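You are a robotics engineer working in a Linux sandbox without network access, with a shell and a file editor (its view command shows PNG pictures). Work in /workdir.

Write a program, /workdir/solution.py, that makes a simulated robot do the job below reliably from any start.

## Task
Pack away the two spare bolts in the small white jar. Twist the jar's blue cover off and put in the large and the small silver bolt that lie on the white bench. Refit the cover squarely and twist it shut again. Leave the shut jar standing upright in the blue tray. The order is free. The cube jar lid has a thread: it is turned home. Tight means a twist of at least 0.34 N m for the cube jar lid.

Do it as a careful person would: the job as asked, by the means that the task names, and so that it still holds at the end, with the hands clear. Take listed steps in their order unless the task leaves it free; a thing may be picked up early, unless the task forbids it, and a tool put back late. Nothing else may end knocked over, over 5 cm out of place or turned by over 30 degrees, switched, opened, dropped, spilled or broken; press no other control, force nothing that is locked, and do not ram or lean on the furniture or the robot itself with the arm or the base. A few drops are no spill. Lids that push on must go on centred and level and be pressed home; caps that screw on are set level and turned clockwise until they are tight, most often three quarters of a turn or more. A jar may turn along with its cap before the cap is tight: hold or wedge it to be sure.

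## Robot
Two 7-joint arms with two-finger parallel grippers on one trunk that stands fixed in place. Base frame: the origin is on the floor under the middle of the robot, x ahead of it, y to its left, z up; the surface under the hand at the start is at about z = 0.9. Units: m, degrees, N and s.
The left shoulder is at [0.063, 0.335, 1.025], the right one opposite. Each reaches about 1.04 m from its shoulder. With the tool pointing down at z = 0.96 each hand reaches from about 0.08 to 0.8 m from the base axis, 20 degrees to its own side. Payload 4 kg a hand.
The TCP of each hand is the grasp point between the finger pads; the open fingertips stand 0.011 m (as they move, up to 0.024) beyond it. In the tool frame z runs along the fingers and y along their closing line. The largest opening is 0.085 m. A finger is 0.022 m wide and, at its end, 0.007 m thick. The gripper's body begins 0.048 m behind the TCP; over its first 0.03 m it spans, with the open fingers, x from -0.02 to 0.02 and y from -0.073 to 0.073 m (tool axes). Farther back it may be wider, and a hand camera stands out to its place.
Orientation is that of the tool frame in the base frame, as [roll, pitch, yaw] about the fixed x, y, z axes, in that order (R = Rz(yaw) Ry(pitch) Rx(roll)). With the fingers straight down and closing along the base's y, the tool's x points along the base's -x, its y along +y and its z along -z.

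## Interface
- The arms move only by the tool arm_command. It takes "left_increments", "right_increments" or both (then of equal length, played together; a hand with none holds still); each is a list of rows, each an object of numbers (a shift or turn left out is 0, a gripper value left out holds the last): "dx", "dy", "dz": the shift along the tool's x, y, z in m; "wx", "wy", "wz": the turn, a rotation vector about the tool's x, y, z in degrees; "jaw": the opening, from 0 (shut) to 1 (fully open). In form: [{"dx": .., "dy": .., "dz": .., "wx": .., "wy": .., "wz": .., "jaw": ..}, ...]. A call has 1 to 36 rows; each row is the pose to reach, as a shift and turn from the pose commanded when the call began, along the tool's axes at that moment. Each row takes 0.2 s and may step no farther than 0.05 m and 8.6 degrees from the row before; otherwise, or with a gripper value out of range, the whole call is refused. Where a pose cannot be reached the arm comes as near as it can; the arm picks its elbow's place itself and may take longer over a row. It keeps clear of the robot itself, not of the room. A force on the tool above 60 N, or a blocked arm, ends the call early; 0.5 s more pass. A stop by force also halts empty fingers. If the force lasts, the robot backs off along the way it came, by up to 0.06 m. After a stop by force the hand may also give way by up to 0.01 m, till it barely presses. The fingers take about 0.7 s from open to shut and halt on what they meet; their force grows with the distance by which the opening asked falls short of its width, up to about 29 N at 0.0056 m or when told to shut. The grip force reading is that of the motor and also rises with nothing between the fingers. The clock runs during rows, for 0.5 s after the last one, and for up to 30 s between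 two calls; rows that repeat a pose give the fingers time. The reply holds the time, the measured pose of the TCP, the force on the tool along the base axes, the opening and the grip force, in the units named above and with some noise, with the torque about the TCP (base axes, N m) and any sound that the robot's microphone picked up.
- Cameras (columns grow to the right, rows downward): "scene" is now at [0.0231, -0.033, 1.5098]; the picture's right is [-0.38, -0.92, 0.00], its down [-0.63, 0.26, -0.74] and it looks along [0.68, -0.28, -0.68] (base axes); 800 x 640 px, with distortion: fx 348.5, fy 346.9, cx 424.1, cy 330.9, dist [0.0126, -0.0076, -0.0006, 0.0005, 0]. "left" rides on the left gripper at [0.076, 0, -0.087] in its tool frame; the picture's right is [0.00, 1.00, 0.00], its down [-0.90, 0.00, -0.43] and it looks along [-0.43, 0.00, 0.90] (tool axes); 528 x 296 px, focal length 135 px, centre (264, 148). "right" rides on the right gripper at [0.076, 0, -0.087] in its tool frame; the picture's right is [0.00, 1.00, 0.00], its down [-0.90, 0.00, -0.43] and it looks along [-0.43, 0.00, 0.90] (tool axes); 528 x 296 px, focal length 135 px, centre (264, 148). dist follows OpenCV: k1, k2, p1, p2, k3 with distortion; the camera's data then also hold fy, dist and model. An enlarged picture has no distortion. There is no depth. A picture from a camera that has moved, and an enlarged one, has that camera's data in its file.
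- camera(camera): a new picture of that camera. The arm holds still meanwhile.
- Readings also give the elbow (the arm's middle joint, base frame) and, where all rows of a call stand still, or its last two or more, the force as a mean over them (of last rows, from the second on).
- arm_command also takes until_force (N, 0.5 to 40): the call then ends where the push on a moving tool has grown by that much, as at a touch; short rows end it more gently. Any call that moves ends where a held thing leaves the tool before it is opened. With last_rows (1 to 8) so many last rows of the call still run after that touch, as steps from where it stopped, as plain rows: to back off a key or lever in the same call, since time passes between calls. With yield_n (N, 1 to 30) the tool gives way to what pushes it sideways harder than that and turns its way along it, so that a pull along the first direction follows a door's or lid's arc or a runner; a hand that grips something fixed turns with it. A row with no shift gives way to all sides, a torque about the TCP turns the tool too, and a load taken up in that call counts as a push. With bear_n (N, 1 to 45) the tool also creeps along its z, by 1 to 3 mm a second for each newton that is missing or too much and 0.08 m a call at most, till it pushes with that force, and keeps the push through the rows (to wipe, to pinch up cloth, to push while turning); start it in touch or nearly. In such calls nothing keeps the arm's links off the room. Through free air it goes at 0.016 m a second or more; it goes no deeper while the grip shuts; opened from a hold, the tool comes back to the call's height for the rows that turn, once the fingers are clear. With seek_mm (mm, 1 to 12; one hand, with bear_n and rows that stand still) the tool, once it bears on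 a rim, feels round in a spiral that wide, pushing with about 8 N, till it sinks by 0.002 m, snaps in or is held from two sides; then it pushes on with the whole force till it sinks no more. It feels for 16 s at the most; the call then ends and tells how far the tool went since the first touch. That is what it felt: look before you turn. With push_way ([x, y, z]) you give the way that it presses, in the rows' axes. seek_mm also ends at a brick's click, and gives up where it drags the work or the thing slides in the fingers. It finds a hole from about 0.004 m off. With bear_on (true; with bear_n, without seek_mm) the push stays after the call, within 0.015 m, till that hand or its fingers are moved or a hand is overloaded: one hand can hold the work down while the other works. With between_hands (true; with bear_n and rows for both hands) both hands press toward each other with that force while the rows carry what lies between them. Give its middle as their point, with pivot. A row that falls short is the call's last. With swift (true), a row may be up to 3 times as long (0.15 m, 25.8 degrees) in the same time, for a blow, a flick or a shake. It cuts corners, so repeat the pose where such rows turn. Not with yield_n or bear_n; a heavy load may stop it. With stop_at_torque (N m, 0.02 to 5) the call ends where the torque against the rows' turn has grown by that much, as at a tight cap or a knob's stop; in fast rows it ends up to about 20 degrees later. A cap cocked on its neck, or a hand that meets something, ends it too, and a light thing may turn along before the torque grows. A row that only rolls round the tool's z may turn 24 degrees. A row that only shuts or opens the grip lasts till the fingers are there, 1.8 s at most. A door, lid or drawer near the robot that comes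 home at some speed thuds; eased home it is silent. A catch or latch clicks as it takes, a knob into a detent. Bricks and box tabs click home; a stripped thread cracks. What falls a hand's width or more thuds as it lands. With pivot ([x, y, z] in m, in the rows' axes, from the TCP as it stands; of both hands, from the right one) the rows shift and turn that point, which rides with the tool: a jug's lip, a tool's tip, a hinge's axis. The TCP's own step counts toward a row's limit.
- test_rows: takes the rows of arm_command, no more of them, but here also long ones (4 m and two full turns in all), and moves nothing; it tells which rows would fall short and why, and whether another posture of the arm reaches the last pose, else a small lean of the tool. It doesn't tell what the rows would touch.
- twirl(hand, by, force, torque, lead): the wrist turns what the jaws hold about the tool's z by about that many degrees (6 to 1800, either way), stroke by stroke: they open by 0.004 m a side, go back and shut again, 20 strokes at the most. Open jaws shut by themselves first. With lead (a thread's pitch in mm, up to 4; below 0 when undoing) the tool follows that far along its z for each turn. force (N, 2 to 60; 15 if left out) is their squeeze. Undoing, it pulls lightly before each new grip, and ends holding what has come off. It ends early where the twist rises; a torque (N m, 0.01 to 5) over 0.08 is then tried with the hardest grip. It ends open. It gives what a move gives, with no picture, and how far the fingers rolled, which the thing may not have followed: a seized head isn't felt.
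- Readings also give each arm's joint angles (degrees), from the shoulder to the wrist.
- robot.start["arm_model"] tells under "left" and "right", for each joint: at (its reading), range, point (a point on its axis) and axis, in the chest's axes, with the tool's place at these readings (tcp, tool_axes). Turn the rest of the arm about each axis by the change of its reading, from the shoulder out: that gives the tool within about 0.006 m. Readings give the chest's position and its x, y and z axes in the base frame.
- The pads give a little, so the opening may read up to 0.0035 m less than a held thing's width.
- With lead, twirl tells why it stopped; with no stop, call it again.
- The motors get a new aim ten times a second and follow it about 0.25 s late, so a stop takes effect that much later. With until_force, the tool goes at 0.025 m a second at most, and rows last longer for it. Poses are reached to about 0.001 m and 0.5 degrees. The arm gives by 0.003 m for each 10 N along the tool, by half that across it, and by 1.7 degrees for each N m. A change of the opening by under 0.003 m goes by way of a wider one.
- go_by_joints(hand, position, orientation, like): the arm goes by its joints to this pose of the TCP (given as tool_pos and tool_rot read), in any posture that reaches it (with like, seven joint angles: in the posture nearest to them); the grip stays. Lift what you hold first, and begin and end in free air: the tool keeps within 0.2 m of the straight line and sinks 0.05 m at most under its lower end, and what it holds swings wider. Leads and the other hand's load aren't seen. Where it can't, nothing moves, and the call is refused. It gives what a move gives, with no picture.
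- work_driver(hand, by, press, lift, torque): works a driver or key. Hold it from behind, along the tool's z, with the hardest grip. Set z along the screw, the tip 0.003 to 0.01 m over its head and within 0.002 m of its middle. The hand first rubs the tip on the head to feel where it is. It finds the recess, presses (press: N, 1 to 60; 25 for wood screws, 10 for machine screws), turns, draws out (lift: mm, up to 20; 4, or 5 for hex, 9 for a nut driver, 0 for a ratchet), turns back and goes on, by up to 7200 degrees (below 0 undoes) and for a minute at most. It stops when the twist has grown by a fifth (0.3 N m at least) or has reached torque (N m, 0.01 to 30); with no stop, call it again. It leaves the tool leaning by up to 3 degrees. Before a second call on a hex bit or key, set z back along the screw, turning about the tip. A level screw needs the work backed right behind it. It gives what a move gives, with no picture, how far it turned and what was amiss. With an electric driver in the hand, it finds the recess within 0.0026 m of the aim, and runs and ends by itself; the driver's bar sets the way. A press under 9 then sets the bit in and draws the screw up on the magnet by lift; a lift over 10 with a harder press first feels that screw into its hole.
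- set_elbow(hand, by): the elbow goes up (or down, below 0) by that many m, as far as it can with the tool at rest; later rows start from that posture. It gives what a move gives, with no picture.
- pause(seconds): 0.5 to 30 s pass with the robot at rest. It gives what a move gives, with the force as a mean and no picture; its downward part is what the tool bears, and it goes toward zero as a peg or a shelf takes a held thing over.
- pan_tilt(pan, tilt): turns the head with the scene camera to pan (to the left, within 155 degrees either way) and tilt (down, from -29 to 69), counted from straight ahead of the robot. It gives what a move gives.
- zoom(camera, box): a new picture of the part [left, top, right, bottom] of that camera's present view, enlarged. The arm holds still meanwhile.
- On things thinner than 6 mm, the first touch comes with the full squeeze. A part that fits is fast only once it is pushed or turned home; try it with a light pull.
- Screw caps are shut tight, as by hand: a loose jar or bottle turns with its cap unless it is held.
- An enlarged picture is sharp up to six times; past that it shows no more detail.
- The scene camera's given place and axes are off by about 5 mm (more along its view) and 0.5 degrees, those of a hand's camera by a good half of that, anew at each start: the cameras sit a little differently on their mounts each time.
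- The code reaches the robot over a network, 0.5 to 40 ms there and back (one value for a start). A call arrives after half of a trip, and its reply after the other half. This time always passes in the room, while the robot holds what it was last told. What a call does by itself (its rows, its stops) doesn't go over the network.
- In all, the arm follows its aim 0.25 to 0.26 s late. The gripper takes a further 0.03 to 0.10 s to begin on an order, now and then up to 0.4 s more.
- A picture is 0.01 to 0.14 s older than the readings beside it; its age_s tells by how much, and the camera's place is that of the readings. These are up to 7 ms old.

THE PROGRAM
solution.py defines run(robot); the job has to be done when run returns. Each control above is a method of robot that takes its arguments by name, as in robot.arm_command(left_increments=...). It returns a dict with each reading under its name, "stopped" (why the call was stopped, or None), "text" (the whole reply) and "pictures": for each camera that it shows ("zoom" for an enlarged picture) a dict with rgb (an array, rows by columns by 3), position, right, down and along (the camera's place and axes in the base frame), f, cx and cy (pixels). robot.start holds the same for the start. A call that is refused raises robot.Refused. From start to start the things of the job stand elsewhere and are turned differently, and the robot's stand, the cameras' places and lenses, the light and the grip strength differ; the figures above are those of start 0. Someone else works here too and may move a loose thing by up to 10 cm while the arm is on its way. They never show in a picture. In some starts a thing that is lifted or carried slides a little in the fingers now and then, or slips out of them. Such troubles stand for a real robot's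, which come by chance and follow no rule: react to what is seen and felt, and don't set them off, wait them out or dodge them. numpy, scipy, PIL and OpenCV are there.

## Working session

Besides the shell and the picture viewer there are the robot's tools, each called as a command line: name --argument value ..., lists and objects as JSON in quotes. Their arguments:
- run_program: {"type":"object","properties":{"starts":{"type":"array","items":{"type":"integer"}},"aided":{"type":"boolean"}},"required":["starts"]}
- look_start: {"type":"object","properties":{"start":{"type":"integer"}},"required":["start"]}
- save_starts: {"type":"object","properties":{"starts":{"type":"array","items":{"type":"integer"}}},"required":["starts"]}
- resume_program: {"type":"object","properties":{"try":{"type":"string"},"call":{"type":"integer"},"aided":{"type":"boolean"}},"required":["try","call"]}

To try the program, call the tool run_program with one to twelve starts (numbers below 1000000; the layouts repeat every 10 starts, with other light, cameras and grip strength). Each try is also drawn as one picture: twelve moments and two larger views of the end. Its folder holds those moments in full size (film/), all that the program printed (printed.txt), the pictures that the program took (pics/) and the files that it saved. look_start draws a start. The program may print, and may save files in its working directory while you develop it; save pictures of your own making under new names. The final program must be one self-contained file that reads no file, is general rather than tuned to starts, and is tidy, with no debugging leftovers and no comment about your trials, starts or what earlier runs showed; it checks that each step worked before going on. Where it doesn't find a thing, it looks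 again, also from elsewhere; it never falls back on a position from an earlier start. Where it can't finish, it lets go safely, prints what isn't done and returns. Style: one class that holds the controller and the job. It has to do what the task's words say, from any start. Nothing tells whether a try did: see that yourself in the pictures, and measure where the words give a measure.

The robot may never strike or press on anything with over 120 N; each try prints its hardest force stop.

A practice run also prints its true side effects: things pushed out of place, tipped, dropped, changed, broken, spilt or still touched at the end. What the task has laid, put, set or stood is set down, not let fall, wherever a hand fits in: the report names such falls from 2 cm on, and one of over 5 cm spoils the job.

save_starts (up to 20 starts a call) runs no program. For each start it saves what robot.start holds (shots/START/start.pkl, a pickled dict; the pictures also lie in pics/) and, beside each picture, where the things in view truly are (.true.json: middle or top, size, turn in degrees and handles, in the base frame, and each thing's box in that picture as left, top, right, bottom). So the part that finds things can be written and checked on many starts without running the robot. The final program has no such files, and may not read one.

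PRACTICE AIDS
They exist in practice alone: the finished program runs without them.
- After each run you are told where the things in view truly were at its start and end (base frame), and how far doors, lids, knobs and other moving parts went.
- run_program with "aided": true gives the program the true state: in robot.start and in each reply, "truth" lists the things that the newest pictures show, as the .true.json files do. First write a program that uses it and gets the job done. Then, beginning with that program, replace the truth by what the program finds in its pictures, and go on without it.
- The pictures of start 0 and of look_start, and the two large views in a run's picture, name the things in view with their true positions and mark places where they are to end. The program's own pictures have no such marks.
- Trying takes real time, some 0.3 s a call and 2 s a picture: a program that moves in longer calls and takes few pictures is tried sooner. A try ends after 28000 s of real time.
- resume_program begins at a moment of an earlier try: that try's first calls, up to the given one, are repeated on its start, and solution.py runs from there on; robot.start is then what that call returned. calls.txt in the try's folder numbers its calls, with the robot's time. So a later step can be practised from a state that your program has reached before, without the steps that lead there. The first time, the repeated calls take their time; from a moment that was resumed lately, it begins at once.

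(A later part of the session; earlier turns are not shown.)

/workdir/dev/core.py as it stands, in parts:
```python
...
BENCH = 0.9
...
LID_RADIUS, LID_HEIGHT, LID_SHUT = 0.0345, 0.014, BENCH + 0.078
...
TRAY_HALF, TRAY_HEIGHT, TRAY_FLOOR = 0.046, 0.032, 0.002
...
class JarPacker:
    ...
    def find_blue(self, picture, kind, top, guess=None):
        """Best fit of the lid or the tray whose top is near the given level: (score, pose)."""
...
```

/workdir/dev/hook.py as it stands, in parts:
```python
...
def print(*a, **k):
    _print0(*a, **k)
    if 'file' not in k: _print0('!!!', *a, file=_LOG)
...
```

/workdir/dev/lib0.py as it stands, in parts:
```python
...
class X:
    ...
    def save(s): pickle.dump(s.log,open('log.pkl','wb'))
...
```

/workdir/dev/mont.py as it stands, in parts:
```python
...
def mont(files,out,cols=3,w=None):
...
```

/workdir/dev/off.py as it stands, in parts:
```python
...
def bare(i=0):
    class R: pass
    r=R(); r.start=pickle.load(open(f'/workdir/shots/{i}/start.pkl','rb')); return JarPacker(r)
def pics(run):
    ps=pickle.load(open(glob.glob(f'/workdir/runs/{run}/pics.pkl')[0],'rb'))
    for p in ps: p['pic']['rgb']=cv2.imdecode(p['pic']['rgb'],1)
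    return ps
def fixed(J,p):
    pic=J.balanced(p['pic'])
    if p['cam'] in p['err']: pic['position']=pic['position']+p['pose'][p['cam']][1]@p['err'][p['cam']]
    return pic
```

```bash
cd /workdir; sed -n 1,520p dev/core.py
```

```text
"""Pack two bolts into a screw-top jar and stand the shut jar in the blue tray.

The head camera surveys the bench; the hand cameras measure each thing just before it is
touched. The left hand holds the jar from the side while the right hand turns the lid.
A step whose check fails raises RuntimeError: the hands then let go, the bench is surveyed
again and the job goes on from what is seen. Lengths are in m and angles in degrees.
An azimuth of the tool is the direction from its TCP toward its camera, seen from above.
"""
import cv2
import numpy as np
from scipy.optimize import least_squares
from scipy.spatial import cKDTree
from scipy.spatial.transform import Rotation

HANDS = ('left', 'right')
SHOULDER = {'left': np.array([0.063, 0.335, 1.025]), 'right': np.array([0.063, -0.335, 1.025])}
PARK = {'left': np.array([0.36, 0.55, 1.17]), 'right': np.array([0.36, -0.62, 1.17])}
CAMERA_OUT = 0.076          # from the TCP to the hand camera, across the tool
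WRIST_BACK = 0.31           # from the TCP to the wrist, along the tool
WRIST_REACH = 0.72
EASY_REACH = 0.64           # level distance from a shoulder at which the tool can stay upright
FULL_JAW = 0.085

BENCH = 0.9
JAR_RADIUS, MOUTH_RADIUS, JAR_TOP = 0.030, 0.0285, BENCH + 0.075
LID_RADIUS, LID_HEIGHT, LID_SHUT = 0.0345, 0.014, BENCH + 0.078
LID_LAID = BENCH + LID_HEIGHT
THREAD_TURN, THREAD_PITCH = 270, 0.004
TRAY_HALF, TRAY_HEIGHT, TRAY_FLOOR = 0.046, 0.032, 0.002
BOLT_AXIS = BENCH + 0.0055
# length, head length, head radius over the corners, shank radius
BOLT_SIZES = {'large': (0.0303, 0.0053, 0.0073, 0.0039), 'small': (0.024, 0.004, 0.0056, 0.0029)}

CLEAR = BENCH + 0.125       # TCP height at which the fingers pass over everything
LID_GRIP = 0.0045           # TCP above the top of a lid that is held by its rim
SNUG_TORQUE, TIGHT_TORQUE = 0.3, 0.7
WIDTHS = {'lid': (0.063, 0.073), 'jar': (0.054, 0.064), 'bolt': (0.003, 0.018)}


class JarPacker:
    """The controller and the job."""

    def __init__(self, robot):
        self.robot = robot
        self.now = dict(robot.start)
        self.aim = {hand: self.pose(hand) for hand in HANDS}
        self.mount = {}
        for hand in HANDS:
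            point, axes = self.pose(hand)
            camera = robot.start['pictures'][hand]
            self.mount[hand] = dict(camera, position=axes.T @ (camera['position'] - point),
                                    **{k: axes.T @ camera[k] for k in ('right', 'down', 'along')})
        self.camera_error = {}      # per hand, in the tool frame
        self.parked = set()
        self.load = {}              # per hand: (kind of thing, where it can be put back)
        self.clamping = False
        self.scene = self.clutter = None
        self.jar = self.lid = self.tray = None      # lid is None while it is on the jar
        self.bolts = []
        self.not_bolts = []
        self.packed = 0
        self.tight = False

    # ------------------------------------------------------------------ geometry

    @staticmethod
    def heading(azimuth):
        return np.array([np.cos(np.radians(azimuth)), np.sin(np.radians(azimuth))])

    @staticmethod
    def wrap(angle, period=360):
        return (angle + period / 2) % period - period / 2

    @staticmethod
    def distance(a, b):
        return np.linalg.norm(np.asarray(a)[..., :2] - np.asarray(b)[..., :2], axis=-1)

    @staticmethod
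    def circle(radius, z=0.0, count=48):
        angle = np.arange(count) * 2 * np.pi / count
        return np.c_[radius * np.cos(angle), radius * np.sin(angle), np.full(count, z)]

    @staticmethod
    def bearing(hand, point):
        """Azimuth of a point as seen from a shoulder."""
        x, y = np.asarray(point)[:2] - SHOULDER[hand][:2]
        return np.degrees(np.arctan2(y, x))

    def nearer_hand(self, *points):
        return min(HANDS, key=lambda hand: self.distance(points, SHOULDER[hand]).max())

    def tool_axes(self, azimuth, pitch=90):
        """Tool frame that points `pitch` below level."""
        out, up = np.r_[self.heading(azimuth), 0], np.array([0, 0, 1.0])
        sin, cos = np.sin(np.radians(pitch)), np.cos(np.radians(pitch))
        x, z = out * sin + up * cos, out * cos - up * sin
        return np.c_[x, np.cross(z, x), z]

    def downward(self, hand, point, azimuth):
        """Tool frame that points down, leaning outward only as far as the reach demands."""
        hinge = np.r_[self.heading(self.bearing(hand, point) - 90), 0]
        for lean in range(0, 41, 2):
            axes = Rotation.from_rotvec(hinge * lean, degrees=True).as_matrix() @ self.tool_axes(azimuth)
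            if np.linalg.norm(point - WRIST_BACK * axes[:, 2] - SHOULDER[hand]) <= WRIST_REACH:
                return axes
        raise RuntimeError('a thing lies out of reach')

    # ------------------------------------------------------------------ arms

    def call(self, name, **arguments):
        reply = getattr(self.robot, name)(**arguments)
        self.now.update(reply)
        return reply

    def pose(self, hand):
        turn = Rotation.from_euler('xyz', self.now[hand + '_tool_rot'], degrees=True)
        return np.array(self.now[hand + '_tool_pos'], float), turn.as_matrix()

    def azimuth(self, hand):
        x, y, _ = self.aim[hand][1][:, 0]
        return np.degrees(np.arctan2(y, x))

    def holds(self, hand, kind):
        low, high = WIDTHS[kind]
        return low < self.now[hand + '_grip_width'] < high

    def play(self, hand, point, axes, shares, **guard):
        """Go the given shares of the straight way to a pose; tell whether the call was stopped."""
        start, frame = self.aim[hand]
        way = np.r_[frame.T @ (point - start), Rotation.from_matrix(frame.T @ axes).as_rotvec(degrees=True)]
        rows = [dict(zip(('dx', 'dy', 'dz', 'wx', 'wy', 'wz'), (way * share).tolist())) for share in shares]
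        stopped = self.call('arm_command', **{hand + '_increments': rows}, **guard).get('stopped')
        self.aim[hand] = (point, axes)
        reached, turned = self.pose(hand)
        if stopped or 'bear_n' in guard or np.linalg.norm(reached - point) > 0.004:
            give = turned.T @ self.now[hand + '_contact_force'] * (0.00015, 0.00015, 0.0003)
            twist = Rotation.from_rotvec(-1.7 * np.array(self.now[hand + '_torque']), degrees=True)
            self.aim[hand] = (reached - turned @ give, twist.as_matrix() @ turned)
        if hand in self.load and not self.holds(hand, self.load[hand][0]):
            raise RuntimeError(f'the {self.load.pop(hand)[0]} slipped out of the fingers')
        if stopped and not guard:
            raise RuntimeError(f'the {hand} arm was stopped: {stopped}')
        return bool(stopped)

    def move(self, hand, point, axes=None, step=0.035, turn=8.0, **guard):
        """Straight move with a soft start and end."""
        start, frame = self.aim[hand]
        point, axes = np.array(point, float), frame if axes is None else axes
        angle = np.degrees(Rotation.from_matrix(frame.T @ axes).magnitude())
        count = int(max(np.linalg.norm(point - start) / step, angle / turn))
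        speeds = np.r_[0.4, np.ones(min(count, 32)), 0.5, 0.15]
        return self.play(hand, point, axes, np.cumsum(speeds) / speeds.sum(), **guard)

    def rise(self, hand, z, **guard):
        return self.move(hand, np.r_[self.aim[hand][0][:2], z], step=0.02, **guard)

    def lower(self, hand, z, beyond=0.0, axes=None):
        """Feel straight down to height z, and `beyond` it; return the height of a touch or None."""
        start, frame = self.aim[hand]
        depth = start[2] - z + beyond
        if depth < 0.0005:
            return None
        slow = min(depth, beyond + 0.006)
        quick = np.linspace(0, depth - slow, min(int((depth - slow) / 0.005) + 2, 22))
        steps = np.r_[quick[1:], np.linspace(depth - slow, depth, min(int(slow / 0.0015) + 2, 14))[1:]]
        target = np.r_[start[:2], z - beyond]
        if self.play(hand, target, frame if axes is None else axes, steps / depth, until_force=3.0):
            return self.pose(hand)[0][2]
        return None

    def swing(self, hand, point, axes, like):
        """Move by the joints, which also puts the elbow back in a good place."""
        angles = Rotation.from_matrix(axes).as_euler('xyz', degrees=True)
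        reply = self.call('go_by_joints', hand=hand, position=point.tolist(), orientation=angles.tolist(),
                          like=[float(angle) for angle in like])
        self.aim[hand] = self.pose(hand)
        self.parked.discard(hand)
        if reply.get('stopped'):
            raise RuntimeError(f'the {hand} arm was stopped: {reply["stopped"]}')

    def swing_upright(self, hand, point, azimuth):
        side = 1 if hand == 'right' else -1
        bearing = self.bearing(hand, point)
        like = (side * bearing, 15, 0, 75, 0, 90, side * self.wrap(azimuth - bearing))
        self.swing(hand, point, self.tool_axes(azimuth), like)

    def aloft(self, hand, point):
        """A place high over a point, near enough to the shoulder for any turn of the wrist."""
        reach = np.clip(self.distance(point, SHOULDER[hand]), 0.33, 0.58)
        return np.r_[SHOULDER[hand][:2] + reach * self.heading(self.bearing(hand, point)), BENCH + 0.21]

    def hover(self, hand, xy, azimuth, z=CLEAR):
        """Bring the tool over a place through free air, with the other arm out of the way."""
        point = np.r_[xy[:2], z]
        if hand in self.parked:
            self.park(HANDS[hand == 'left'])
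            self.swing_upright(hand, self.aloft(hand, point), azimuth)
        here = self.aim[hand][0]
        if here[2] < min(z, CLEAR) - 0.002:
            self.rise(hand, min(z, CLEAR))
        before = self.wrap(self.azimuth(hand) - self.bearing(hand, here))
        after = self.wrap(azimuth - self.bearing(hand, point))
        if abs(after - before) > 120:
            half = (self.aim[hand][0] + point) / 2
            self.move(hand, half, self.downward(hand, half, self.bearing(hand, half) + (before + after) / 2))
        self.move(hand, point, self.downward(hand, point, azimuth))

    def park(self, hand):
        """Take an empty hand up and out of the head camera's view."""
        if hand in self.parked:
            return
        if self.aim[hand][0][2] < CLEAR - 0.002:
            self.rise(hand, CLEAR)
        high = self.aloft(hand, self.aim[hand][0])
        if self.aim[hand][0][2] < high[2] - 0.01:
            self.move(hand, high)
        azimuth = self.bearing(hand, PARK[hand]) + (60 if hand == 'right' else -60)
        self.swing_upright(hand, PARK[hand], azimuth)
        self.parked.add(hand)

    def jaws(self, hand, opening):
        self.load.pop(hand, None)
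        self.call('arm_command', **{hand + '_increments': [{'jaw': min(opening / FULL_JAW, 1.0)}]})

    def grip(self, hand, kind):
        self.jaws(hand, 0.0)
        if not self.holds(hand, kind):
            raise RuntimeError(f'the fingers missed the {kind}')

    def take(self, hand, kind):
        """Grip a thing that is to be carried; every move then checks that it is still held."""
        self.grip(hand, kind)
        self.load[hand] = (kind, self.aim[hand])

    def let_go(self):
        """Put back what is carried, open the hands and park them."""
        for hand, (_, (point, axes)) in list(self.load.items()):
            try:
                self.rise(hand, max(self.aim[hand][0][2], CLEAR))
                self.move(hand, np.r_[point[:2], self.aim[hand][0][2]], axes)
                self.lower(hand, point[2], beyond=0.004)
            except RuntimeError as trouble:
                print('While putting a thing back:', trouble)
        for hand in reversed(HANDS):
            width = self.now[hand + '_grip_width']
            if hand == 'left' and self.clamping:
                self.unclamp()
            elif hand not in self.parked:
                self.jaws(hand, width + 0.012)
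                self.rise(hand, max(self.aim[hand][0][2], CLEAR))
        for hand in HANDS:
            self.park(hand)

    # ------------------------------------------------------------------ pictures

    @staticmethod
    def project(picture, points):
        ray = points - picture['position']
        depth = np.maximum(ray @ picture['along'], 1e-3)
        u, v = ray @ picture['right'] / depth, ray @ picture['down'] / depth
        if 'dist' in picture:
            k1, k2, p1, p2, k3 = picture['dist']
            r = np.minimum(u * u + v * v, 3)
            gain = 1 + r * (k1 + r * (k2 + r * k3))
            u, v = (u * gain + 2 * p1 * u * v + p2 * (r + 2 * u * u),
                    v * gain + 2 * p2 * u * v + p1 * (r + 2 * v * v))
        return np.stack([picture['cx'] + picture['f'] * u,
                         picture['cy'] + picture.get('fy', picture['f']) * v], -1)

    @staticmethod
    def sighted(picture, point, z):
        """Where the line of sight through a point meets the level z."""
        eye = picture['position']
        return eye + (point - eye) * (z - eye[2]) / min(point[2] - eye[2], -1e-3)

    @staticmethod
    def balanced(picture):
        """The picture scaled so that the white bench is a neutral 200."""
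        pixels = picture['rgb'][::4, ::4].reshape(-1, 3)
        pale = pixels.min(1)
        white = np.median(pixels[pale >= np.percentile(pale, 65)], 0)
        return dict(picture, rgb=picture['rgb'] * (200 / np.maximum(white, 1)).astype('f4'))

    def look(self, camera, point, radius):
        """Enlarged picture of a level disc."""
        view, error = self.scene, np.zeros(3)
        if camera in HANDS:
            tcp, axes = self.pose(camera)
            mount = self.mount[camera]
            error = axes @ self.camera_error.get(camera, error)
            view = dict(mount, position=tcp + axes @ mount['position'] + error,
                        **{k: axes @ mount[k] for k in ('right', 'down', 'along')})
        size = np.array(view['rgb'].shape[1::-1])
        rim = np.clip(self.project(view, self.circle(radius) + point), 0, size)
        half = size / 2 * np.clip((np.ptp(rim, axis=0) / size).max(), 1 / 6, 0.95)
        middle = np.clip((rim.min(0) + rim.max(0)) / 2, half, size - half)
        box = [int(edge) for edge in np.r_[middle - half, middle + half]]
        picture = self.balanced(self.call('zoom', camera=camera, box=box)['pictures']['zoom'])
        return dict(picture, position=picture['position'] + error)

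    def plan_view(self, picture, point, half, cell):
        """The picture laid on the level plane through a point: colours, seen cells, their places."""
        steps = np.arange(-int(half / cell), int(half / cell) + 1) * cell
        places = np.stack(np.meshgrid(point[0] + steps, point[1] + steps), -1)
        pixels = self.project(picture, np.dstack([places, np.full(places.shape[:2], point[2])])).astype('f4')
        seen = ((pixels > 1) & (pixels < np.array(picture['rgb'].shape[1::-1]) - 2)).all(-1)
        rgb = cv2.remap(picture['rgb'], pixels, None, cv2.INTER_LINEAR, borderMode=cv2.BORDER_REPLICATE)
        return rgb, seen, places

    @staticmethod
    def slope(image, blur):
        """Gradient as complex numbers."""
        image = cv2.GaussianBlur(image, (0, 0), blur)
        return (cv2.Sobel(image, -1, 1, 0) + 1j * cv2.Sobel(image, -1, 0, 1)) / 8

    @staticmethod
    def blue(rgb):
        """Mask of blue things, with its border half way up the change of colour."""
        r, g, b = cv2.split(cv2.GaussianBlur(rgb, (0, 0), 0.7))
        tint = b - r
        sure = ((tint > 0.15 * (b + r) + 12) & (b > 1.12 * g)).astype('u1')
        near = np.ones((7, 7), 'u1')
        over_half = 2 * tint > cv2.dilate(tint, near) + cv2.erode(tint, near)
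        return cv2.erode(sure, near[:5, :5]) | (cv2.dilate(sure, near[:3, :3]) & over_half)

    def fit_outline(self, picture, mask, border, model, guess):
        """Fit a convex model's outline to a mask's border.

        The pose is x, y, z and, if the guess has one, the yaw in radians. Returns the share of
        the outline that lies on the border, and the pose.
        """
        def outline(pose):
            turn = Rotation.from_rotvec([0, 0, sum(pose[3:])]).as_matrix()
            pixels = self.project(picture, model @ turn.T + pose[:3])
            return pixels[cv2.convexHull(pixels.astype('f4'), returnPoints=False)[:, 0]]

        def outside(pose, pixels):
            corners = outline(pose)
            sides = np.roll(corners, -1, 0) - corners
            normals = sides[:, ::-1] * (1, -1) / np.maximum(np.linalg.norm(sides, axis=1), 1e-9)[:, None]
            return (pixels @ normals.T - (corners * normals).sum(1)).max(1) + 0.5

        pose = np.array(guess, float)
        mm = 0.001 * picture['f'] / ((pose[:3] - picture['position']) @ picture['along'])
        for gate in np.maximum(np.array([14, 6, 2.5]) * mm, 2.5):
            near = border[np.abs(outside(pose, border)) < gate]
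            if len(near) < 20:
                return 0.0, pose
            pose = least_squares(outside, pose, args=(near[::1 + len(near) // 200],), loss='cauchy',
                                 f_scale=gate / 4, x_scale=[0.001, 0.001, 0.003, 0.03][:len(pose)],
                                 max_nfev=15).x
        corners = np.clip(np.round(outline(pose)), -2000, 2000).astype('i4')
        area = cv2.fillConvexPoly(np.zeros_like(mask), corners, 1) > 0
        line = np.argwhere(cv2.polylines(np.zeros_like(mask), [corners], True, 1))[:, ::-1]
        if not len(line) or mask[area].mean() < 0.6:
            return 0.0, pose
        matched = cKDTree(border).query(line)[0] < max(1.6, 1.2 * mm)
        return matched.sum() / max(len(line), 0.85 * cv2.arcLength(corners, True)), pose

    def find_blue(self, picture, kind, top, guess=None):
        """Best fit of the lid or the tray whose top is near the given level: (score, pose)."""
        if kind == 'lid':
            radius, yaws = LID_RADIUS, [[]]
            model = np.vstack([self.circle(radius), self.circle(radius, -LID_HEIGHT)])
        else:
            radius, yaws = TRAY_HALF, [[0.0], [0.52], [1.05]]
            model = np.array([(x, y, z) for x in (-radius, radius) for y in (-radius, radius)
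                              for z in (0, -TRAY_HEIGHT)])
        mask = self.blue(picture['rgb'])
        contours = [c for c in cv2.findContours(mask, cv2.RETR_LIST, cv2.CHAIN_APPROX_NONE)[0] if len(c) > 30]
        seeds = [] if guess is None else [guess[:2]]
        solid = np.zeros_like(mask)
        for contour in contours:
            cv2.fillPoly(solid, [contour], 1)
        depth = cv2.distanceTransform(solid, cv2.DIST_L2, 5)
        for _ in range(6):
            _, size, _, (u, v) = cv2.minMaxLoc(depth)
            cv2.circle(depth, (u, v), int(1.3 * size), 0, -1)
            ray = (picture['along'] + picture['right'] * (u - picture['cx']) / picture['f']
                   + picture['down'] * (v - picture['cy']) / picture['f'])
            point = self.sighted(picture, picture['position'] + ray, top + model[:, 2].mean())
            if 0.5 < size * ((point - picture['position']) @ picture['along']) / picture['f'] / radius < 1.6:
                seeds.append(point[:2])
        fits = [(0.0, None)]
        if contours:
            border = np.vstack(contours)[:, 0].astype(float)
            for seed in seeds:
                fits += [self.fit_outline(picture, mask, border, model, np.r_[seed, top, yaw]) for yaw in yaws]
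        slack = 0.1 * (picture['position'][2] - top)
        return max((fit for fit in fits if not fit[0] or abs(fit[1][2] - top) < slack), key=lambda fit: fit[0])

    def find_mouth(self, picture, xy, half, cell):
        """Best match of the open jar's mouth, a dark disc in a pale rim: (score, place)."""
        reach = int(0.035 / cell)
        rgb, seen, places = self.plan_view(picture, np.r_[xy, JAR_TOP], half + 0.035, cell)
        edges = self.slope(np.log(rgb.mean(2) + 25), 0.8) * seen * (1 - cv2.dilate(self.blue(rgb), None))
        edges /= np.hypot(np.abs(edges), 0.02)
        field = np.dstack([edges.real, edges.imag]).astype('f4')
        steps = np.arange(-reach, reach + 1)
        spokes = steps + 1j * steps[:, None]
        matches = []
        for radius in MOUTH_RADIUS + np.array([-0.0007, 0, 0.0007]):
            weight = np.exp(-0.5 * ((np.abs(spokes) - radius / cell) / 0.6) ** 2)
            ring = spokes / np.maximum(np.abs(spokes), 1) * weight / weight.sum()
            scores = cv2.matchTemplate(field, np.dstack([ring.real, ring.imag]).astype('f4'), cv2.TM_CCORR)
            _, score, _, (u, v) = cv2.minMaxLoc(scores)
            matches.append((score, places[v + reach, u + reach]))
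        return max(matches, key=lambda match: match[0])

    def find_specks(self, picture, xy, half):
        """Grey spots of a bolt's size on the white bench: a list of (merit, place)."""
        rgb, seen, places = self.plan_view(picture, np.r_[xy, BOLT_AXIS], half, 0.001)
        rgb = cv2.GaussianBlur(rgb, (0, 0), 0.8)
        grey = rgb.mean(2)
        disc = cv2.getStructuringElement(cv2.MORPH_ELLIPSE, (31, 31))
        bench = 1.0 + cv2.morphologyEx(cv2.medianBlur(np.clip(grey, 0, 255).astype('u1'), 9), cv2.MORPH_CLOSE, disc)
        dark, tint = 1 - grey / bench, np.ptp(rgb, axis=2) / bench
        mask = (((dark > 0.17) | (tint > 0.17)) & (bench > 110) & seen).astype('u1')
        for operation in (cv2.MORPH_CLOSE, cv2.MORPH_OPEN):
            mask = cv2.morphologyEx(mask, operation, np.ones((4, 4), 'u1'))
        count, labels, stats, _ = cv2.connectedComponentsWithStats(mask)
        specks = []
        for label in range(1, count):
            if not 150 < stats[label, cv2.CC_STAT_AREA] < 950:
                continue
            spot = labels == label
            length = max(cv2.minAreaRect(np.argwhere(spot).astype('f4'))[1])
            away = cv2.distanceTransform((~spot).astype('u1'), cv2.DIST_L2, 3)
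            around = (away > 3) & (away < 11)
            level = np.median(bench[spot])
            alone = (seen & (grey > 0.8 * level) & (tint < 0.15))[around].mean()
            if (16 < length < 50 and level > 148 and alone > 0.6 and dark[spot].mean() < 0.46
                    and np.percentile(tint[spot], 85) < 0.14):
                specks.append((alone + min(level, 180) / 200, places[spot].mean(0)))
        return specks

    def bolt_pattern(self, size, azimuth, sight, cell):
        """Edge directions of a lying bolt's outline, with a band round it that should be bare."""
        length, head, head_radius, shank_radius = size
        reach, fine = int(0.026 / cell), 3
        shape = np.zeros((fine * (2 * reach + 1),) * 2, 'u1')
        along, across = self.heading(azimuth), self.heading(azimuth + 90)
        for section, ends in ((self.circle(head_radius, count=6), (0, head)),
                              (self.circle(shank_radius, count=16), (head, length))):
            flat = np.outer(section[:, 0], across) - np.outer(section[:, 1], sight[:2] / sight[2])
            corners = np.vstack([flat + (end - length / 2) * along for end in ends])
            cv2.fillConvexPoly(shape, cv2.convexHull(np.round((corners / cell + reach) * fine + 1).astype('i4')), 255)
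        shape = cv2.resize(shape, None, fx=1 / fine, fy=1 / fine, interpolation=cv2.INTER_AREA)
        edges = self.slope(shape.astype('f4'), 0.6) ** 2
        edges /= np.abs(edges).sum()
        away = cv2.distanceTransform((shape < 128).astype('u1'), cv2.DIST_L2, 3) * cell
        band = (away > 0.002) & (away < 0.006)
        return np.dstack([edges.real, edges.imag, -0.7 * band / band.sum()]).astype('f4')

    def find_bolt(self, picture, xy, half, azimuths):
        """Best match of a lying bolt: (score, place, azimuth from head to tip, size)."""
        cell, point = 0.0006, np.r_[xy, BOLT_AXIS]
        rgb, seen, places = self.plan_view(picture, point, half + 0.026, cell)
        grey = np.log(rgb.mean(2) + 25)
        edges = (self.slope(grey - cv2.GaussianBlur(grey, (0, 0), 2), 0.7) * seen) ** 2
        edges /= np.abs(edges) + 0.012 ** 2
        field = np.dstack([edges.real, edges.imag, np.abs(edges)]).astype('f4')
        matches = []
        for size in BOLT_SIZES.values():
            for azimuth in azimuths:
                pattern = self.bolt_pattern(size, azimuth, point - picture['position'], cell)
                _, score, _, (u, v) = cv2.minMaxLoc(cv2.matchTemplate(field, pattern, cv2.TM_CCORR))
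                matches.append((score, places[v + len(pattern) // 2, u + len(pattern) // 2], azimuth, size))
        return max(matches, key=lambda match: match[0])

    # ------------------------------------------------------------------ finding things

    def survey(self):
        """Find the jar, the lid, the tray, the bolts and the free bench with the head camera."""
        for hand in HANDS:
            self.park(hand)
        if self.scene is None:
            self.call('pan_tilt', pan=0, tilt=52)
        self.scene = self.balanced(self.call('camera', camera='scene')['pictures']['scene'])
        centres = [np.array([0.52, y]) for y in (0.3, -0.05, -0.4)]
        tiles = [self.look('scene', np.r_[centre, BENCH], 0.26) for centre in centres]

        def best(kind, top):
            score, pose = max((self.find_blue(tile, kind, top) for tile in tiles), key=lambda fit: fit[0])
            return score, np.r_[self.sighted(self.scene, pose[:3], top)[:2], pose[3:]] if score else None

        score, jar = max((self.find_mouth(tile, centre, 0.27, 0.001) for tile, centre in zip(tiles, centres)),
                         key=lambda match: match[0])
        is_open = score > 0.8
        score, lid = best('lid', LID_LAID if is_open else LID_SHUT)
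        if score < 0.4:
            raise RuntimeError('the jar or its lid is not to be seen')
        jar, self.lid = (jar, lid) if is_open else (lid, None)
        if self.jar is None or self.distance(jar, self.jar) > 0.02:
            self.jar = jar
        score, self.tray = best('tray', BENCH + TRAY_HEIGHT)
        if score < 0.4:
            raise RuntimeError('the tray is not to be seen')
        self.map_clutter(jar)
        self.bolts = []
        if self.packed < 2:
            self.note_bolts(sum((self.find_specks(tile, centre, 0.3) for tile, centre in zip(tiles, centres)), []))

    def map_clutter(self, jar):
        """Distance of each bench cell from the bench's edge and from all but the jar and its lid."""
        cell = 0.002
        rgb, seen, places = self.plan_view(self.scene, (0.5, 0.0, BENCH), 0.66, cell)
        grey = rgb.mean(2)
        plain = (np.abs(self.slope(np.log(grey + 25), 0.7)) < 0.035) & (grey > 110) & (np.ptp(rgb, axis=2) < 35)
        plain = cv2.morphologyEx((plain & seen).astype('u1'), cv2.MORPH_OPEN, np.ones((7, 7), 'u1'))
        labels = cv2.connectedComponents(plain, connectivity=4)[1]
        free = labels == 1 + np.argmax(np.bincount(labels.ravel(), (grey > 170).ravel(), 2)[1:])
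        free = cv2.medianBlur(free.astype('u1'), 7) > 0
        for z in np.linspace(BENCH, LID_SHUT, 4):
            free |= self.distance(places, self.sighted(self.scene, np.r_[jar, z], BENCH)) < 0.055
        if self.lid is not None:
            free |= self.distance(places, self.lid) < 0.06
        self.clutter = (places[0, 0], cell, cv2.distanceTransform(free.astype('u1'), cv2.DIST_L2, 5) * cell)

    def note_bolts(self, specks):
```

```bash
cd /workdir; sed -n 520,930p dev/core.py
```

```text
    def note_bolts(self, specks):
        for _, place in sorted(specks, key=lambda speck: -speck[0]):
            reachable = self.distance(place, SHOULDER[self.nearer_hand(place)]) < 0.78
            known = any(self.distance(place, other) < 0.025 for other in self.bolts + self.not_bolts)
            if reachable and not known and self.distance(place, self.jar) > JAR_RADIUS + 0.008:
                self.bolts.append(place)

    def look_down(self, hand, xy, level, radius, z=CLEAR, azimuth=None):
        """Picture of a place from straight above."""
        azimuth = self.bearing(hand, xy) if azimuth is None else azimuth
        self.hover(hand, xy[:2] - CAMERA_OUT * self.heading(azimuth), azimuth, z)
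        return self.look(hand, np.r_[xy[:2], level], radius)

    def search_bolts(self):
        """Look with the hand cameras where the head camera is blind, then all over the bench."""
        stations = [self.sighted(self.scene, np.r_[self.jar, JAR_TOP], BENCH)[:2], self.tray[:2] + (0.05, 0)]
        stations += [np.array([x, y]) for y in (0.3, 0.08, -0.14, -0.36) for x in (0.42, 0.6)]
        for station in stations:
            if len(self.bolts) >= 2 - self.packed:
                return
            hand = self.nearer_hand(station)
            if hand in self.parked or self.now[hand + '_grip_width'] < 0.08:
                self.park(hand)
                self.jaws(hand, FULL_JAW)
            picture = self.look_down(hand, station, BENCH, 0.14, CLEAR + 0.09)
            self.note_bolts(self.find_specks(picture, station, 0.16))
        if not self.bolts:
            self.not_bolts = []
            raise RuntimeError('a bolt is not to be found')

    def calibrate(self, hand):
        """Find how the hand camera sits on its mount, from two opposite views of the shut jar."""
        if hand in self.camera_error:
            return
        self.jar = self.measure(hand, 'lid', self.jar, LID_SHUT)[:2]
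        frames, places = [], []
        for turn in (60, -60):
            azimuth = self.bearing(hand, self.jar) + turn
            self.hover(hand, self.jar - 0.04 * self.heading(azimuth), azimuth)
            score, pose = self.find_blue(self.look(hand, np.r_[self.jar, LID_SHUT], 0.05), 'lid', LID_SHUT)
            if score < 0.6:
                raise RuntimeError('the jar is no longer where it was seen')
            frames.append(self.pose(hand)[1])
            places.append(pose)
        matrix = np.vstack([(frames[0] - frames[1])[:2], frames[0][2], frames[1][2]])
        misfit = np.r_[(places[1] - places[0])[:2], LID_SHUT - places[0][2], LID_SHUT - places[1][2]]
        error = np.linalg.lstsq(matrix, misfit, rcond=None)[0]
        if np.abs(error).max() > 0.012:
            raise RuntimeError('two views of the jar disagree')
        self.camera_error[hand] = error
        self.jar = (places[0] + frames[0] @ error)[:2]

    def measure(self, hand, kind, xy, top, azimuth=None):
        """Pose of the lid, the tray or the jar's mouth from close above; from higher up if it has moved."""
        radius = 0.085 if kind == 'tray' else 0.055
        for wide in (False, False, True, False, False):
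            span = 0.16 if wide else radius
            picture = self.look_down(hand, xy, top, span, CLEAR + 0.14 * wide, azimuth)
            if kind == 'mouth':
                score, pose = self.find_mouth(picture, xy[:2], span - 0.025, 0.001 if wide else 0.0004)
                score -= 0.2
            else:
                score, pose = self.find_blue(picture, kind, top, xy)
            if score > 0.5:
                centred, xy = self.distance(pose, xy) < 0.02, pose
                if centred and not wide:
                    return pose
        raise RuntimeError(f'the {"jar" if kind == "mouth" else kind} is no longer where it was seen')

    def lid_in_hand(self):
        """Middle of the top of the lid that the right hand holds, in the tool frame."""
        tcp, axes = self.pose('right')
        guess = tcp + LID_GRIP * axes[:, 2]
        score, pose = self.find_blue(self.look('right', guess, 0.048), 'lid', guess[2], guess)
        if score < 0.45:
            raise RuntimeError('the lid is not square in the fingers')
        return axes.T @ (pose - tcp)

    # ------------------------------------------------------------------ choosing places

    def room(self, places):
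        """Distance from places to the nearest bolt, clutter or edge of the bench."""
        corner, cell, distances = self.clutter
        cells = np.clip(np.round((places - corner) / cell).astype(int), 0, len(distances) - 1)
        gaps = [self.distance(places, bolt) - 0.018 for bolt in self.bolts]
        return np.min([distances[cells[..., 1], cells[..., 0]]] + gaps, 0)

    def tray_gap(self, places):
        """Distance from places to the tray's outer wall, below zero within it."""
        turn = Rotation.from_rotvec([0, 0, self.tray[2]]).as_matrix()[:2, :2]
        return np.abs((places - self.tray[:2]) @ turn).max(-1) - TRAY_HALF

    @staticmethod
    def bench_places():
        return np.mgrid[0.3:0.72:0.01, -0.5:0.4:0.01].reshape(2, -1).T

    def work_margin(self, places):
        """By how much places leave both hands the reach and the room to work on a jar there."""
        margins = [EASY_REACH - self.distance(places, SHOULDER[hand]) for hand in HANDS]
        margins += [places[..., 0] - 0.42, self.room(places) - 0.05, self.tray_gap(places) - 0.06]
        margins += [self.distance(places, bolt) - 0.09 for bolt in self.bolts]
        for lane in (places + (0, y) for y in (0.0, 0.045, 0.09, 0.135)):
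            margins.append(self.room(lane) - 0.06)
            if self.lid is not None:
                margins.append(self.distance(lane, self.lid) - 0.105)
        return np.min(margins, 0)

    def lid_place(self):
        """A free place near the jar, out of the way of the holding hand and of the bolts."""
        places = self.bench_places()
        margins = [EASY_REACH - 0.02 - self.distance(places, SHOULDER['right']), self.room(places) - 0.07]
        margins += [self.distance(places, self.jar + (0, y)) - 0.125 for y in (0.0, 0.07, 0.14)]
        margins += [self.distance(places, bolt) - 0.1 for bolt in self.bolts]
        behind = np.maximum(places[:, 0] - self.jar[0], 0)
        cost = self.distance(places, self.jar) + behind - 20 * np.minimum(np.min(margins, 0), 0)
        return places[np.argmin(cost)]

    def finger_room(self, xy, azimuth, opening):
        """Gap that the open hand leaves to the other things when it comes down at a place."""
        across = np.outer((-1, 1), self.heading(azimuth + 90))
        tips, knuckles = xy + across * (opening / 2 + 0.004), xy + across * (opening / 2 + 0.025)
        gaps = [np.abs(self.tray_gap(tips)) - 0.012,
                self.distance(np.vstack([tips, knuckles]), self.jar) - JAR_RADIUS - 0.021]
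        others = [(bolt, 0.016) for bolt in self.bolts] + [(self.lid, LID_RADIUS)] * (self.lid is not None)
        gaps += [self.distance(tips, place) - radius - 0.012 for place, radius in others
                 if self.distance(place, xy) > 0.02]
        return min(gap.min() for gap in gaps)

    # ------------------------------------------------------------------ the jar

    def lift_jar(self, hand, azimuth, clearance):
        """Take the jar from above and raise it; return the TCP's height at the grip."""
        is_open = self.lid is not None
        self.jar = self.measure(hand, 'mouth' if is_open else 'lid', self.jar, JAR_TOP if is_open else LID_SHUT,
                                azimuth)[:2]
        self.jaws(hand, FULL_JAW)
        self.hover(hand, self.jar, azimuth, JAR_TOP + 0.035)
        height = JAR_TOP - 0.004
        if self.lower(hand, height, axes=self.downward(hand, np.r_[self.jar, height], azimuth)):
            raise RuntimeError('the fingers met something on the way down to the jar')
        self.take(hand, 'jar' if is_open else 'lid')
        self.rise(hand, height + clearance)
        return height

    def stand_jar(self, hand, xy, height):
        """Carry the jar to a place and set it down there; tell whether it met the level it should."""
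        point, axes = self.load[hand][1]
        self.move(hand, np.r_[xy, self.aim[hand][0][2]], axes, step=0.025)
        touch = self.lower(hand, height, beyond=0.008)
        if touch is None or touch > height + 0.018:
            self.rise(hand, CLEAR)
            return False
        self.jar = np.array(xy)
        self.jaws(hand, FULL_JAW)
        self.rise(hand, CLEAR)
        return True

    def make_room(self):
        """Move the jar if the hands cannot work on it where it stands."""
        places = self.bench_places()
        margins = self.work_margin(places)
        if self.work_margin(self.jar) >= min(0.0, margins.max() - 0.01):
            return
        target = places[np.argmin(self.distance(places, self.jar) - 20 * np.minimum(margins - 0.015, 0))]
        hand = self.nearer_hand(self.jar, target)
        over_tray = self.tray_gap(np.linspace(self.jar, target, 20)).min() < JAR_RADIUS + 0.015
        height = self.lift_jar(hand, self.bearing(hand, self.jar), 0.045 if over_tray else 0.022)
        if not self.stand_jar(hand, target, height):
            raise RuntimeError('the place for the jar was not free')

    def clamp(self):
        """Take hold of the jar's body with the left hand, from the side."""
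        axes = self.tool_axes(-90, 18)
        self.jaws('left', FULL_JAW)
        self.swing('left', np.r_[self.jar + (0, 0.18), BENCH + 0.18], axes, (-40, 60, -47, 112, -52, 46, 142))
        self.clamping = True
        self.move('left', np.r_[self.jar + (0, 0.09), BENCH + 0.085], axes)
        for y, z in ((0.06, 0.055), (0.004, 0.035)):
            if self.move('left', np.r_[self.jar + (0, y), BENCH + z], axes, step=0.005, until_force=4.0):
                raise RuntimeError('the holding hand met something on its way to the jar')
        self.grip('left', 'jar')

    def unclamp(self):
        self.jaws('left', FULL_JAW)
        point = self.aim['left'][0]
        self.move('left', point + (0, 0.06, 0.022), step=0.02)
        self.move('left', point + (0, 0.17, 0.15))
        self.clamping = False
        self.park('left')

    # ------------------------------------------------------------------ the lid

    def stroke_ends(self):
        """Azimuths between which the right hand turns clear of the left one and of its wrist's stop."""
        return max(-122.0, self.bearing('right', self.jar) - 165), -45.0

    def regrip_lid(self, azimuth, top):
        self.jaws('right', 2 * LID_RADIUS + 0.01)
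        self.move('right', np.r_[self.jar, top + LID_GRIP], self.tool_axes(azimuth))
        self.grip('right', 'lid')

    def turn_lid(self, azimuth, pace, **guard):
        """Turn the held lid about the jar's axis; return the angle turned and whether it was stopped."""
        before, point = self.azimuth('right'), self.aim['right'][0]
        spin = Rotation.from_rotvec([0, 0, azimuth - before], degrees=True)
        pivot = np.r_[self.jar, 0]
        stopped = self.move('right', pivot + spin.apply(point - pivot), self.tool_axes(azimuth), turn=pace, **guard)
        return abs(self.azimuth('right') - before), stopped

    def open_jar(self):
        """Twist the lid off and lay it on the bench."""
        self.jar = self.measure('right', 'lid', self.jar, LID_SHUT, -45.0)[:2]
        if self.work_margin(self.jar) < -0.01:
            self.make_room()
            self.jar = self.measure('right', 'lid', self.jar, LID_SHUT, -45.0)[:2]
        first, last = self.stroke_ends()
        self.jaws('right', FULL_JAW)
        self.hover('right', self.jar, first, JAR_TOP + 0.035)
        if self.lower('right', LID_SHUT + LID_GRIP):
            raise RuntimeError('the fingers met something on the way down to the lid')
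        self.grip('right', 'lid')
        self.clamp()
        self.tight = False
        turned = 0.0
        while True:
            angle, stopped = self.turn_lid(last, 6.0, stop_at_torque=1.8)
            turned += angle
            top = LID_SHUT + min(turned, THREAD_TURN) * THREAD_PITCH / 360
            if stopped or turned > 3 * THREAD_TURN:
                raise RuntimeError('the lid does not come off')
            if turned > THREAD_TURN + 10 and not self.move('right', np.r_[self.jar, top + LID_GRIP + 0.014],
                                                           step=0.002, until_force=4.0):
                break
            self.regrip_lid(first, top)
        place = self.lid_place()
        self.load['right'] = ('lid', (np.r_[place, LID_LAID + LID_GRIP], self.aim['right'][1]))
        azimuth = max(self.bearing('right', place) + np.arange(-90, 1, 15),
                      key=lambda angle: min(self.finger_room(place, angle, FULL_JAW), 0.02) - 1e-5 * abs(angle - last))
        self.hover('right', place, azimuth, JAR_TOP + 0.035)
        touch = self.lower('right', LID_LAID + LID_GRIP, beyond=0.005)
        if touch is None or touch > LID_LAID + LID_GRIP + 0.012:
            raise RuntimeError('the place for the lid was not free')
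        self.jaws('right', FULL_JAW)
        self.lid = place
        self.rise('right', CLEAR)
        self.unclamp()

    def take_lid(self):
        self.lid = self.measure('right', 'lid', self.lid, LID_LAID)[:2]
        bearing = self.bearing('right', self.lid)
        azimuth = max(bearing + np.arange(-90, 91, 15), key=lambda angle:
                      min(self.finger_room(self.lid, angle, FULL_JAW), 0.02) - 1e-5 * abs(angle - bearing))
        self.jaws('right', FULL_JAW)
        self.hover('right', self.lid, azimuth)
        if self.lower('right', LID_LAID + LID_GRIP):
            raise RuntimeError('the fingers met something on the way down to the lid')
        self.take('right', 'lid')

    def seat_lid(self, azimuth):
        """Set the held lid squarely on the jar's neck."""
        axes = self.tool_axes(azimuth)
        seated = LID_SHUT + THREAD_TURN * THREAD_PITCH / 360
        for _ in range(3):
            self.jar = self.measure('right', 'mouth', self.jar, JAR_TOP, azimuth)
            offset = axes @ self.lid_in_hand()
            self.move('right', np.r_[self.jar - offset[:2], CLEAR], axes)
            touch = self.lower('right', seated - offset[2], beyond=0.006)
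            if touch is not None and touch + offset[2] < seated + 0.0035:
                self.load.pop('right')
                self.lid = None
                return seated
        raise RuntimeError('the lid does not sit on the neck')

    def shut_jar(self):
        """Refit the lid and turn it home."""
        last, first = self.stroke_ends()
        self.take_lid()
        seated = self.seat_lid(first)
        self.clamp()
        turned = 0.0
        for _ in range(8):
            angle, stopped = self.turn_lid(last, 4.0, stop_at_torque=SNUG_TORQUE, bear_n=5.0)
            turned += angle
            snug = stopped or abs(self.now['right_torque'][2]) > SNUG_TORQUE
            self.regrip_lid(first, seated - min(turned, THREAD_TURN) * THREAD_PITCH / 360)
            if snug:
                break
        if not snug or turned < 0.65 * THREAD_TURN:
            raise RuntimeError('the lid does not run on its thread')
        for azimuth in (first - 35, last):
            if self.turn_lid(azimuth, 1.1, stop_at_torque=TIGHT_TORQUE)[1]:
                break
            if abs(self.now['right_torque'][2]) > TIGHT_TORQUE:
                break
            self.regrip_lid(self.azimuth('right'), LID_SHUT)
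        else:
            raise RuntimeError('the lid does not get tight')
        self.tight = True
        self.jaws('right', FULL_JAW)
        self.rise('right', CLEAR)
        self.unclamp()

    # ------------------------------------------------------------------ the bolts

    def take_bolt(self, hand):
        """Pick up the first bolt of the list; return how far its middle lies ahead of the TCP."""
        guess = self.bolts[0]
        picture = self.look_down(hand, guess, BOLT_AXIS, 0.055)
        score, place, axis, size = self.find_bolt(picture, guess, 0.03, np.arange(0, 360, 7.5))
        if score < 0.28:
            self.not_bolts.append(guess)
            raise RuntimeError('a bolt is no longer where it was seen')
        self.bolts[0] = place
        bearing, opening = self.bearing(hand, place), 0.03
        lengthwise = bearing + self.wrap(axis - bearing, 180)
        azimuth = max(lengthwise + np.array([0, -15, 15, -30, 30]), key=lambda angle:
                      min(self.finger_room(place, angle, opening), 0.006) - 1e-5 * abs(angle - lengthwise))
        self.jaws(hand, opening)
        self.hover(hand, place, azimuth)
        picture = self.look(hand, np.r_[place, BOLT_AXIS], 0.04)
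        score, place, axis, size = self.find_bolt(picture, place, 0.008, axis + np.arange(-6, 7, 3))
        if score < 0.25:
            raise RuntimeError('a bolt is no longer where it was seen')
        ahead = (size[0] / 2 - 0.008) * self.heading(axis)
        self.hover(hand, place - ahead, azimuth)
        height = BENCH + 0.0234
        touch = self.lower(hand, height, 0.004, self.downward(hand, np.r_[place, height], azimuth))
        if touch is not None and touch > height + 0.004:
            raise RuntimeError('the fingers met something on the way down to a bolt')
        self.rise(hand, (touch or height) + 0.0015)
        self.take(hand, 'bolt')
        self.bolts.pop(0)
        return ahead @ self.heading(azimuth)

    def pack_bolt(self):
        """Take a bolt, lower it into the jar as far as the hand fits, and let it go there."""
        hand = self.nearer_hand(self.bolts[0])
        ahead = self.take_bolt(hand)
        self.jar = self.measure(hand, 'mouth', self.jar, JAR_TOP)
        azimuth = self.azimuth(hand)
        self.hover(hand, self.jar - 0.4 * ahead * self.heading(azimuth), azimuth)
        touch = self.lower(hand, JAR_TOP - 0.015)
        if touch is not None and touch > JAR_TOP - 0.005:
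            raise RuntimeError('the fingers met the rim of the jar')
        if touch is not None:
            self.rise(hand, touch + 0.002)
        self.jaws(hand, self.now[hand + '_grip_width'] + 0.006)
        self.rise(hand, CLEAR)
        self.jaws(hand, 0.0)
        if self.holds(hand, 'bolt'):
            raise RuntimeError('the bolt stayed in the fingers')
        self.jar = self.measure(hand, 'mouth', self.jar, JAR_TOP)
        self.packed += 1

    # ------------------------------------------------------------------ the job

    def stand_in_tray(self):
        hand = self.nearer_hand(self.jar, self.tray[:2])
        azimuth = self.bearing(hand, self.tray)
        height = self.lift_jar(hand, azimuth, CLEAR - JAR_TOP + 0.004)
        for _ in range(3):
            self.tray = self.measure(hand, 'tray', self.tray, BENCH + TRAY_HEIGHT, azimuth)[[0, 1, 3]]
            if self.stand_jar(hand, self.tray[:2], height + TRAY_FLOOR):
                return
        raise RuntimeError('the jar does not go into the tray')

    def advance(self):
        """Survey the bench and do what is left; tell whether the job was found done."""
        self.survey()
        if self.tight and self.lid is None and self.tray_gap(self.jar) < -0.015:
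            return True
        if self.packed < 2:
            self.search_bolts()
        if self.lid is None and not self.tight:
            for hand in HANDS:
                self.calibrate(hand)
            self.make_room()
            self.open_jar()
        while self.packed < 2:
            self.search_bolts()
            self.make_room()
            self.pack_bolt()
        if self.lid is not None:
            self.bolts = []
            self.make_room()
            self.shut_jar()
        self.stand_in_tray()
        return False

    def work(self):
        for _ in range(10):
            try:
                if self.advance():
                    print('Done: both bolts are in the jar, its lid is tight and it stands in the blue tray.')
                    return
            except (RuntimeError, self.robot.Refused) as trouble:
                print('Looking again:', trouble)
                try:
                    self.let_go()
                except (RuntimeError, self.robot.Refused) as trouble:
                    print('While letting go:', trouble)
        left = [f'{2 - self.packed} bolt(s) not in the jar'] * (self.packed < 2)
        left += ['lid not shut tight'] * (not self.tight) + ['jar not seen standing in the tray']
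        print('Not done:', '; '.join(left))


def run(robot):
    JarPacker(robot).work()
```

```bash
cd /workdir/dev; cat off.py; cat mont.py; python3 - <<'E'
import sys; sys.path.insert(0,'.')
from off import *
for r in ('013_start3','013_start10'):
    P=pics(r)
    print(r,len(P))
    for i,p in enumerate(P[:32]): print(i,p['n'],p['stack'],p['cam'])
E
```

```text
import importlib.util, numpy as np, pickle, cv2, glob, time
np.set_printoptions(precision=4,suppress=True,linewidth=170)
import core
from core import *
def bare(i=0):
    class R: pass
    r=R(); r.start=pickle.load(open(f'/workdir/shots/{i}/start.pkl','rb')); return JarPacker(r)
def pics(run):
    ps=pickle.load(open(glob.glob(f'/workdir/runs/{run}/pics.pkl')[0],'rb'))
    for p in ps: p['pic']['rgb']=cv2.imdecode(p['pic']['rgb'],1)
    return ps
def fixed(J,p):
    pic=J.balanced(p['pic'])
    if p['cam'] in p['err']: pic['position']=pic['position']+p['pose'][p['cam']][1]@p['err'][p['cam']]
    return pic
import sys
from PIL import Image, ImageDraw
def mont(files,out,cols=3,w=None):
    ims=[Image.open(f).convert('RGB') for f in files]
    if w: ims=[i.resize((w,int(i.height*w/i.width)),Image.LANCZOS) for i in ims]
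    W=max(i.width for i in ims); rows=[ims[k:k+cols] for k in range(0,len(ims),cols)]
    H=[max(i.height for i in r) for r in rows]
    M=Image.new('RGB',(W*min(cols,len(ims)),sum(H))); y=0; d=ImageDraw.Draw(M); n=0
    for r,h in zip(rows,H):
        for k,i in enumerate(r):
            M.paste(i,(k*W,y)); d.text((k*W+3,y+3),'/'.join(files[n].split('/')[-3::2]),fill=(255,0,0)); n+=1
        y+=h
    M.save(out)
if __name__=='__main__':
    mont(sys.argv[4:],sys.argv[1],int(sys.argv[2]),int(sys.argv[3]) or None)
013_start3 60
0 4 survey scene
1 5 survey/look scene
2 6 survey/look scene
3 7 survey/look scene
4 10 calibrate/measure/look_down/look left
5 12 calibrate/look left
6 15 calibrate/look left
7 20 calibrate/measure/look_down/look right
8 22 calibrate/look right
9 25 calibrate/look right
10 27 open_jar/measure/look_down/look right
11 66 pack_bolt/take_bolt/look_down/look left
12 69 pack_bolt/take_bolt/look left
13 76 pack_bolt/measure/look_down/look left
14 83 pack_bolt/measure/look_down/look left
15 88 pack_bolt/take_bolt/look_down/look right
16 91 pack_bolt/take_bolt/look right
17 98 pack_bolt/measure/look_down/look right
18 105 pack_bolt/measure/look_down/look right
19 107 shut_jar/take_lid/measure/look_down/look right
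20 114 shut_jar/seat_lid/measure/look_down/look right
21 115 shut_jar/seat_lid/lid_in_hand/look right
22 149 stand_in_tray/lift_jar/measure/look_down/look right
23 156 stand_in_tray/measure/look_down/look right
24 163 survey scene
25 164 survey/look scene
26 165 survey/look scene
27 166 survey/look scene
28 167 survey scene
29 168 survey/look scene
30 169 survey/look scene
31 170 survey/look scene
013_start10 62
0 4 survey scene
1 5 survey/look scene
2 6 survey/look scene
3 7 survey/look scene
4 11 search_bolts/look_down/look left
5 13 calibrate/measure/look_down/look left
6 15 calibrate/look left
7 18 calibrate/look left
8 23 calibrate/measure/look_down/look right
9 25 calibrate/look right
10 28 calibrate/look right
11 33 make_room/lift_jar/measure/look_down/look left
12 47 open_jar/measure/look_down/look right
13 83 pack_bolt/take_bolt/look_down/look right
14 86 pack_bolt/take_bolt/look right
15 93 pack_bolt/measure/look_down/look right
16 100 pack_bolt/measure/look_down/look right
17 105 pack_bolt/take_bolt/look_down/look left
18 108 pack_bolt/take_bolt/look left
19 115 pack_bolt/measure/look_down/look left
20 122 pack_bolt/measure/look_down/look left
21 127 shut_jar/take_lid/measure/look_down/look right
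22 134 shut_jar/seat_lid/measure/look_down/look right
23 135 shut_jar/seat_lid/lid_in_hand/look right
24 174 survey scene
25 175 survey/look scene
26 176 survey/look scene
27 177 survey/look scene
28 180 stand_in_tray/lift_jar/measure/look_down/look right
29 187 stand_in_tray/measure/look_down/look right
30 194 survey scene
31 195 survey/look scene
```

```bash
cd /workdir/dev; python3 - <<'E'
import sys; sys.path.insert(0,'.')
from off import *
from PIL import Image
J=bare()
fs=[]
for r,idx in (('013_start3',(24,27)),('013_start10',(30,33))):
    P=pics(r)
    for i in idx:
        Image.fromarray(P[i]['pic']['rgb']).save(f'/tmp/f_{r}_{i}.png'); fs.append(f'/tmp/f_{r}_{i}.png')
    for i in range(idx[0]+1,idx[1]+1):
        pic=fixed(J,P[i])
        print(r,i,J.find_blue(pic,'lid',LID_SHUT),J.find_blue(pic,'tray',BENCH+TRAY_HEIGHT))
import mont; mont.mont(fs,'/tmp/m.png',2,800)
E
```

```text
013_start3 25 (0.0, None) (0.0, None)
013_start3 26 (0.0, None) (0.0, None)
013_start3 27 (0.0, None) (np.float64(0.7601246105919003), array([ 0.364 , -0.3121,  0.9442, -0.0839]))
013_start10 31 (0.0, None) (0.0, None)
013_start10 32 (0.0, None) (0.0, None)
013_start10 33 (0.0, None) (np.float64(0.6455696202531646), array([ 0.5273, -0.3197,  0.9207, -0.3226]))
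```

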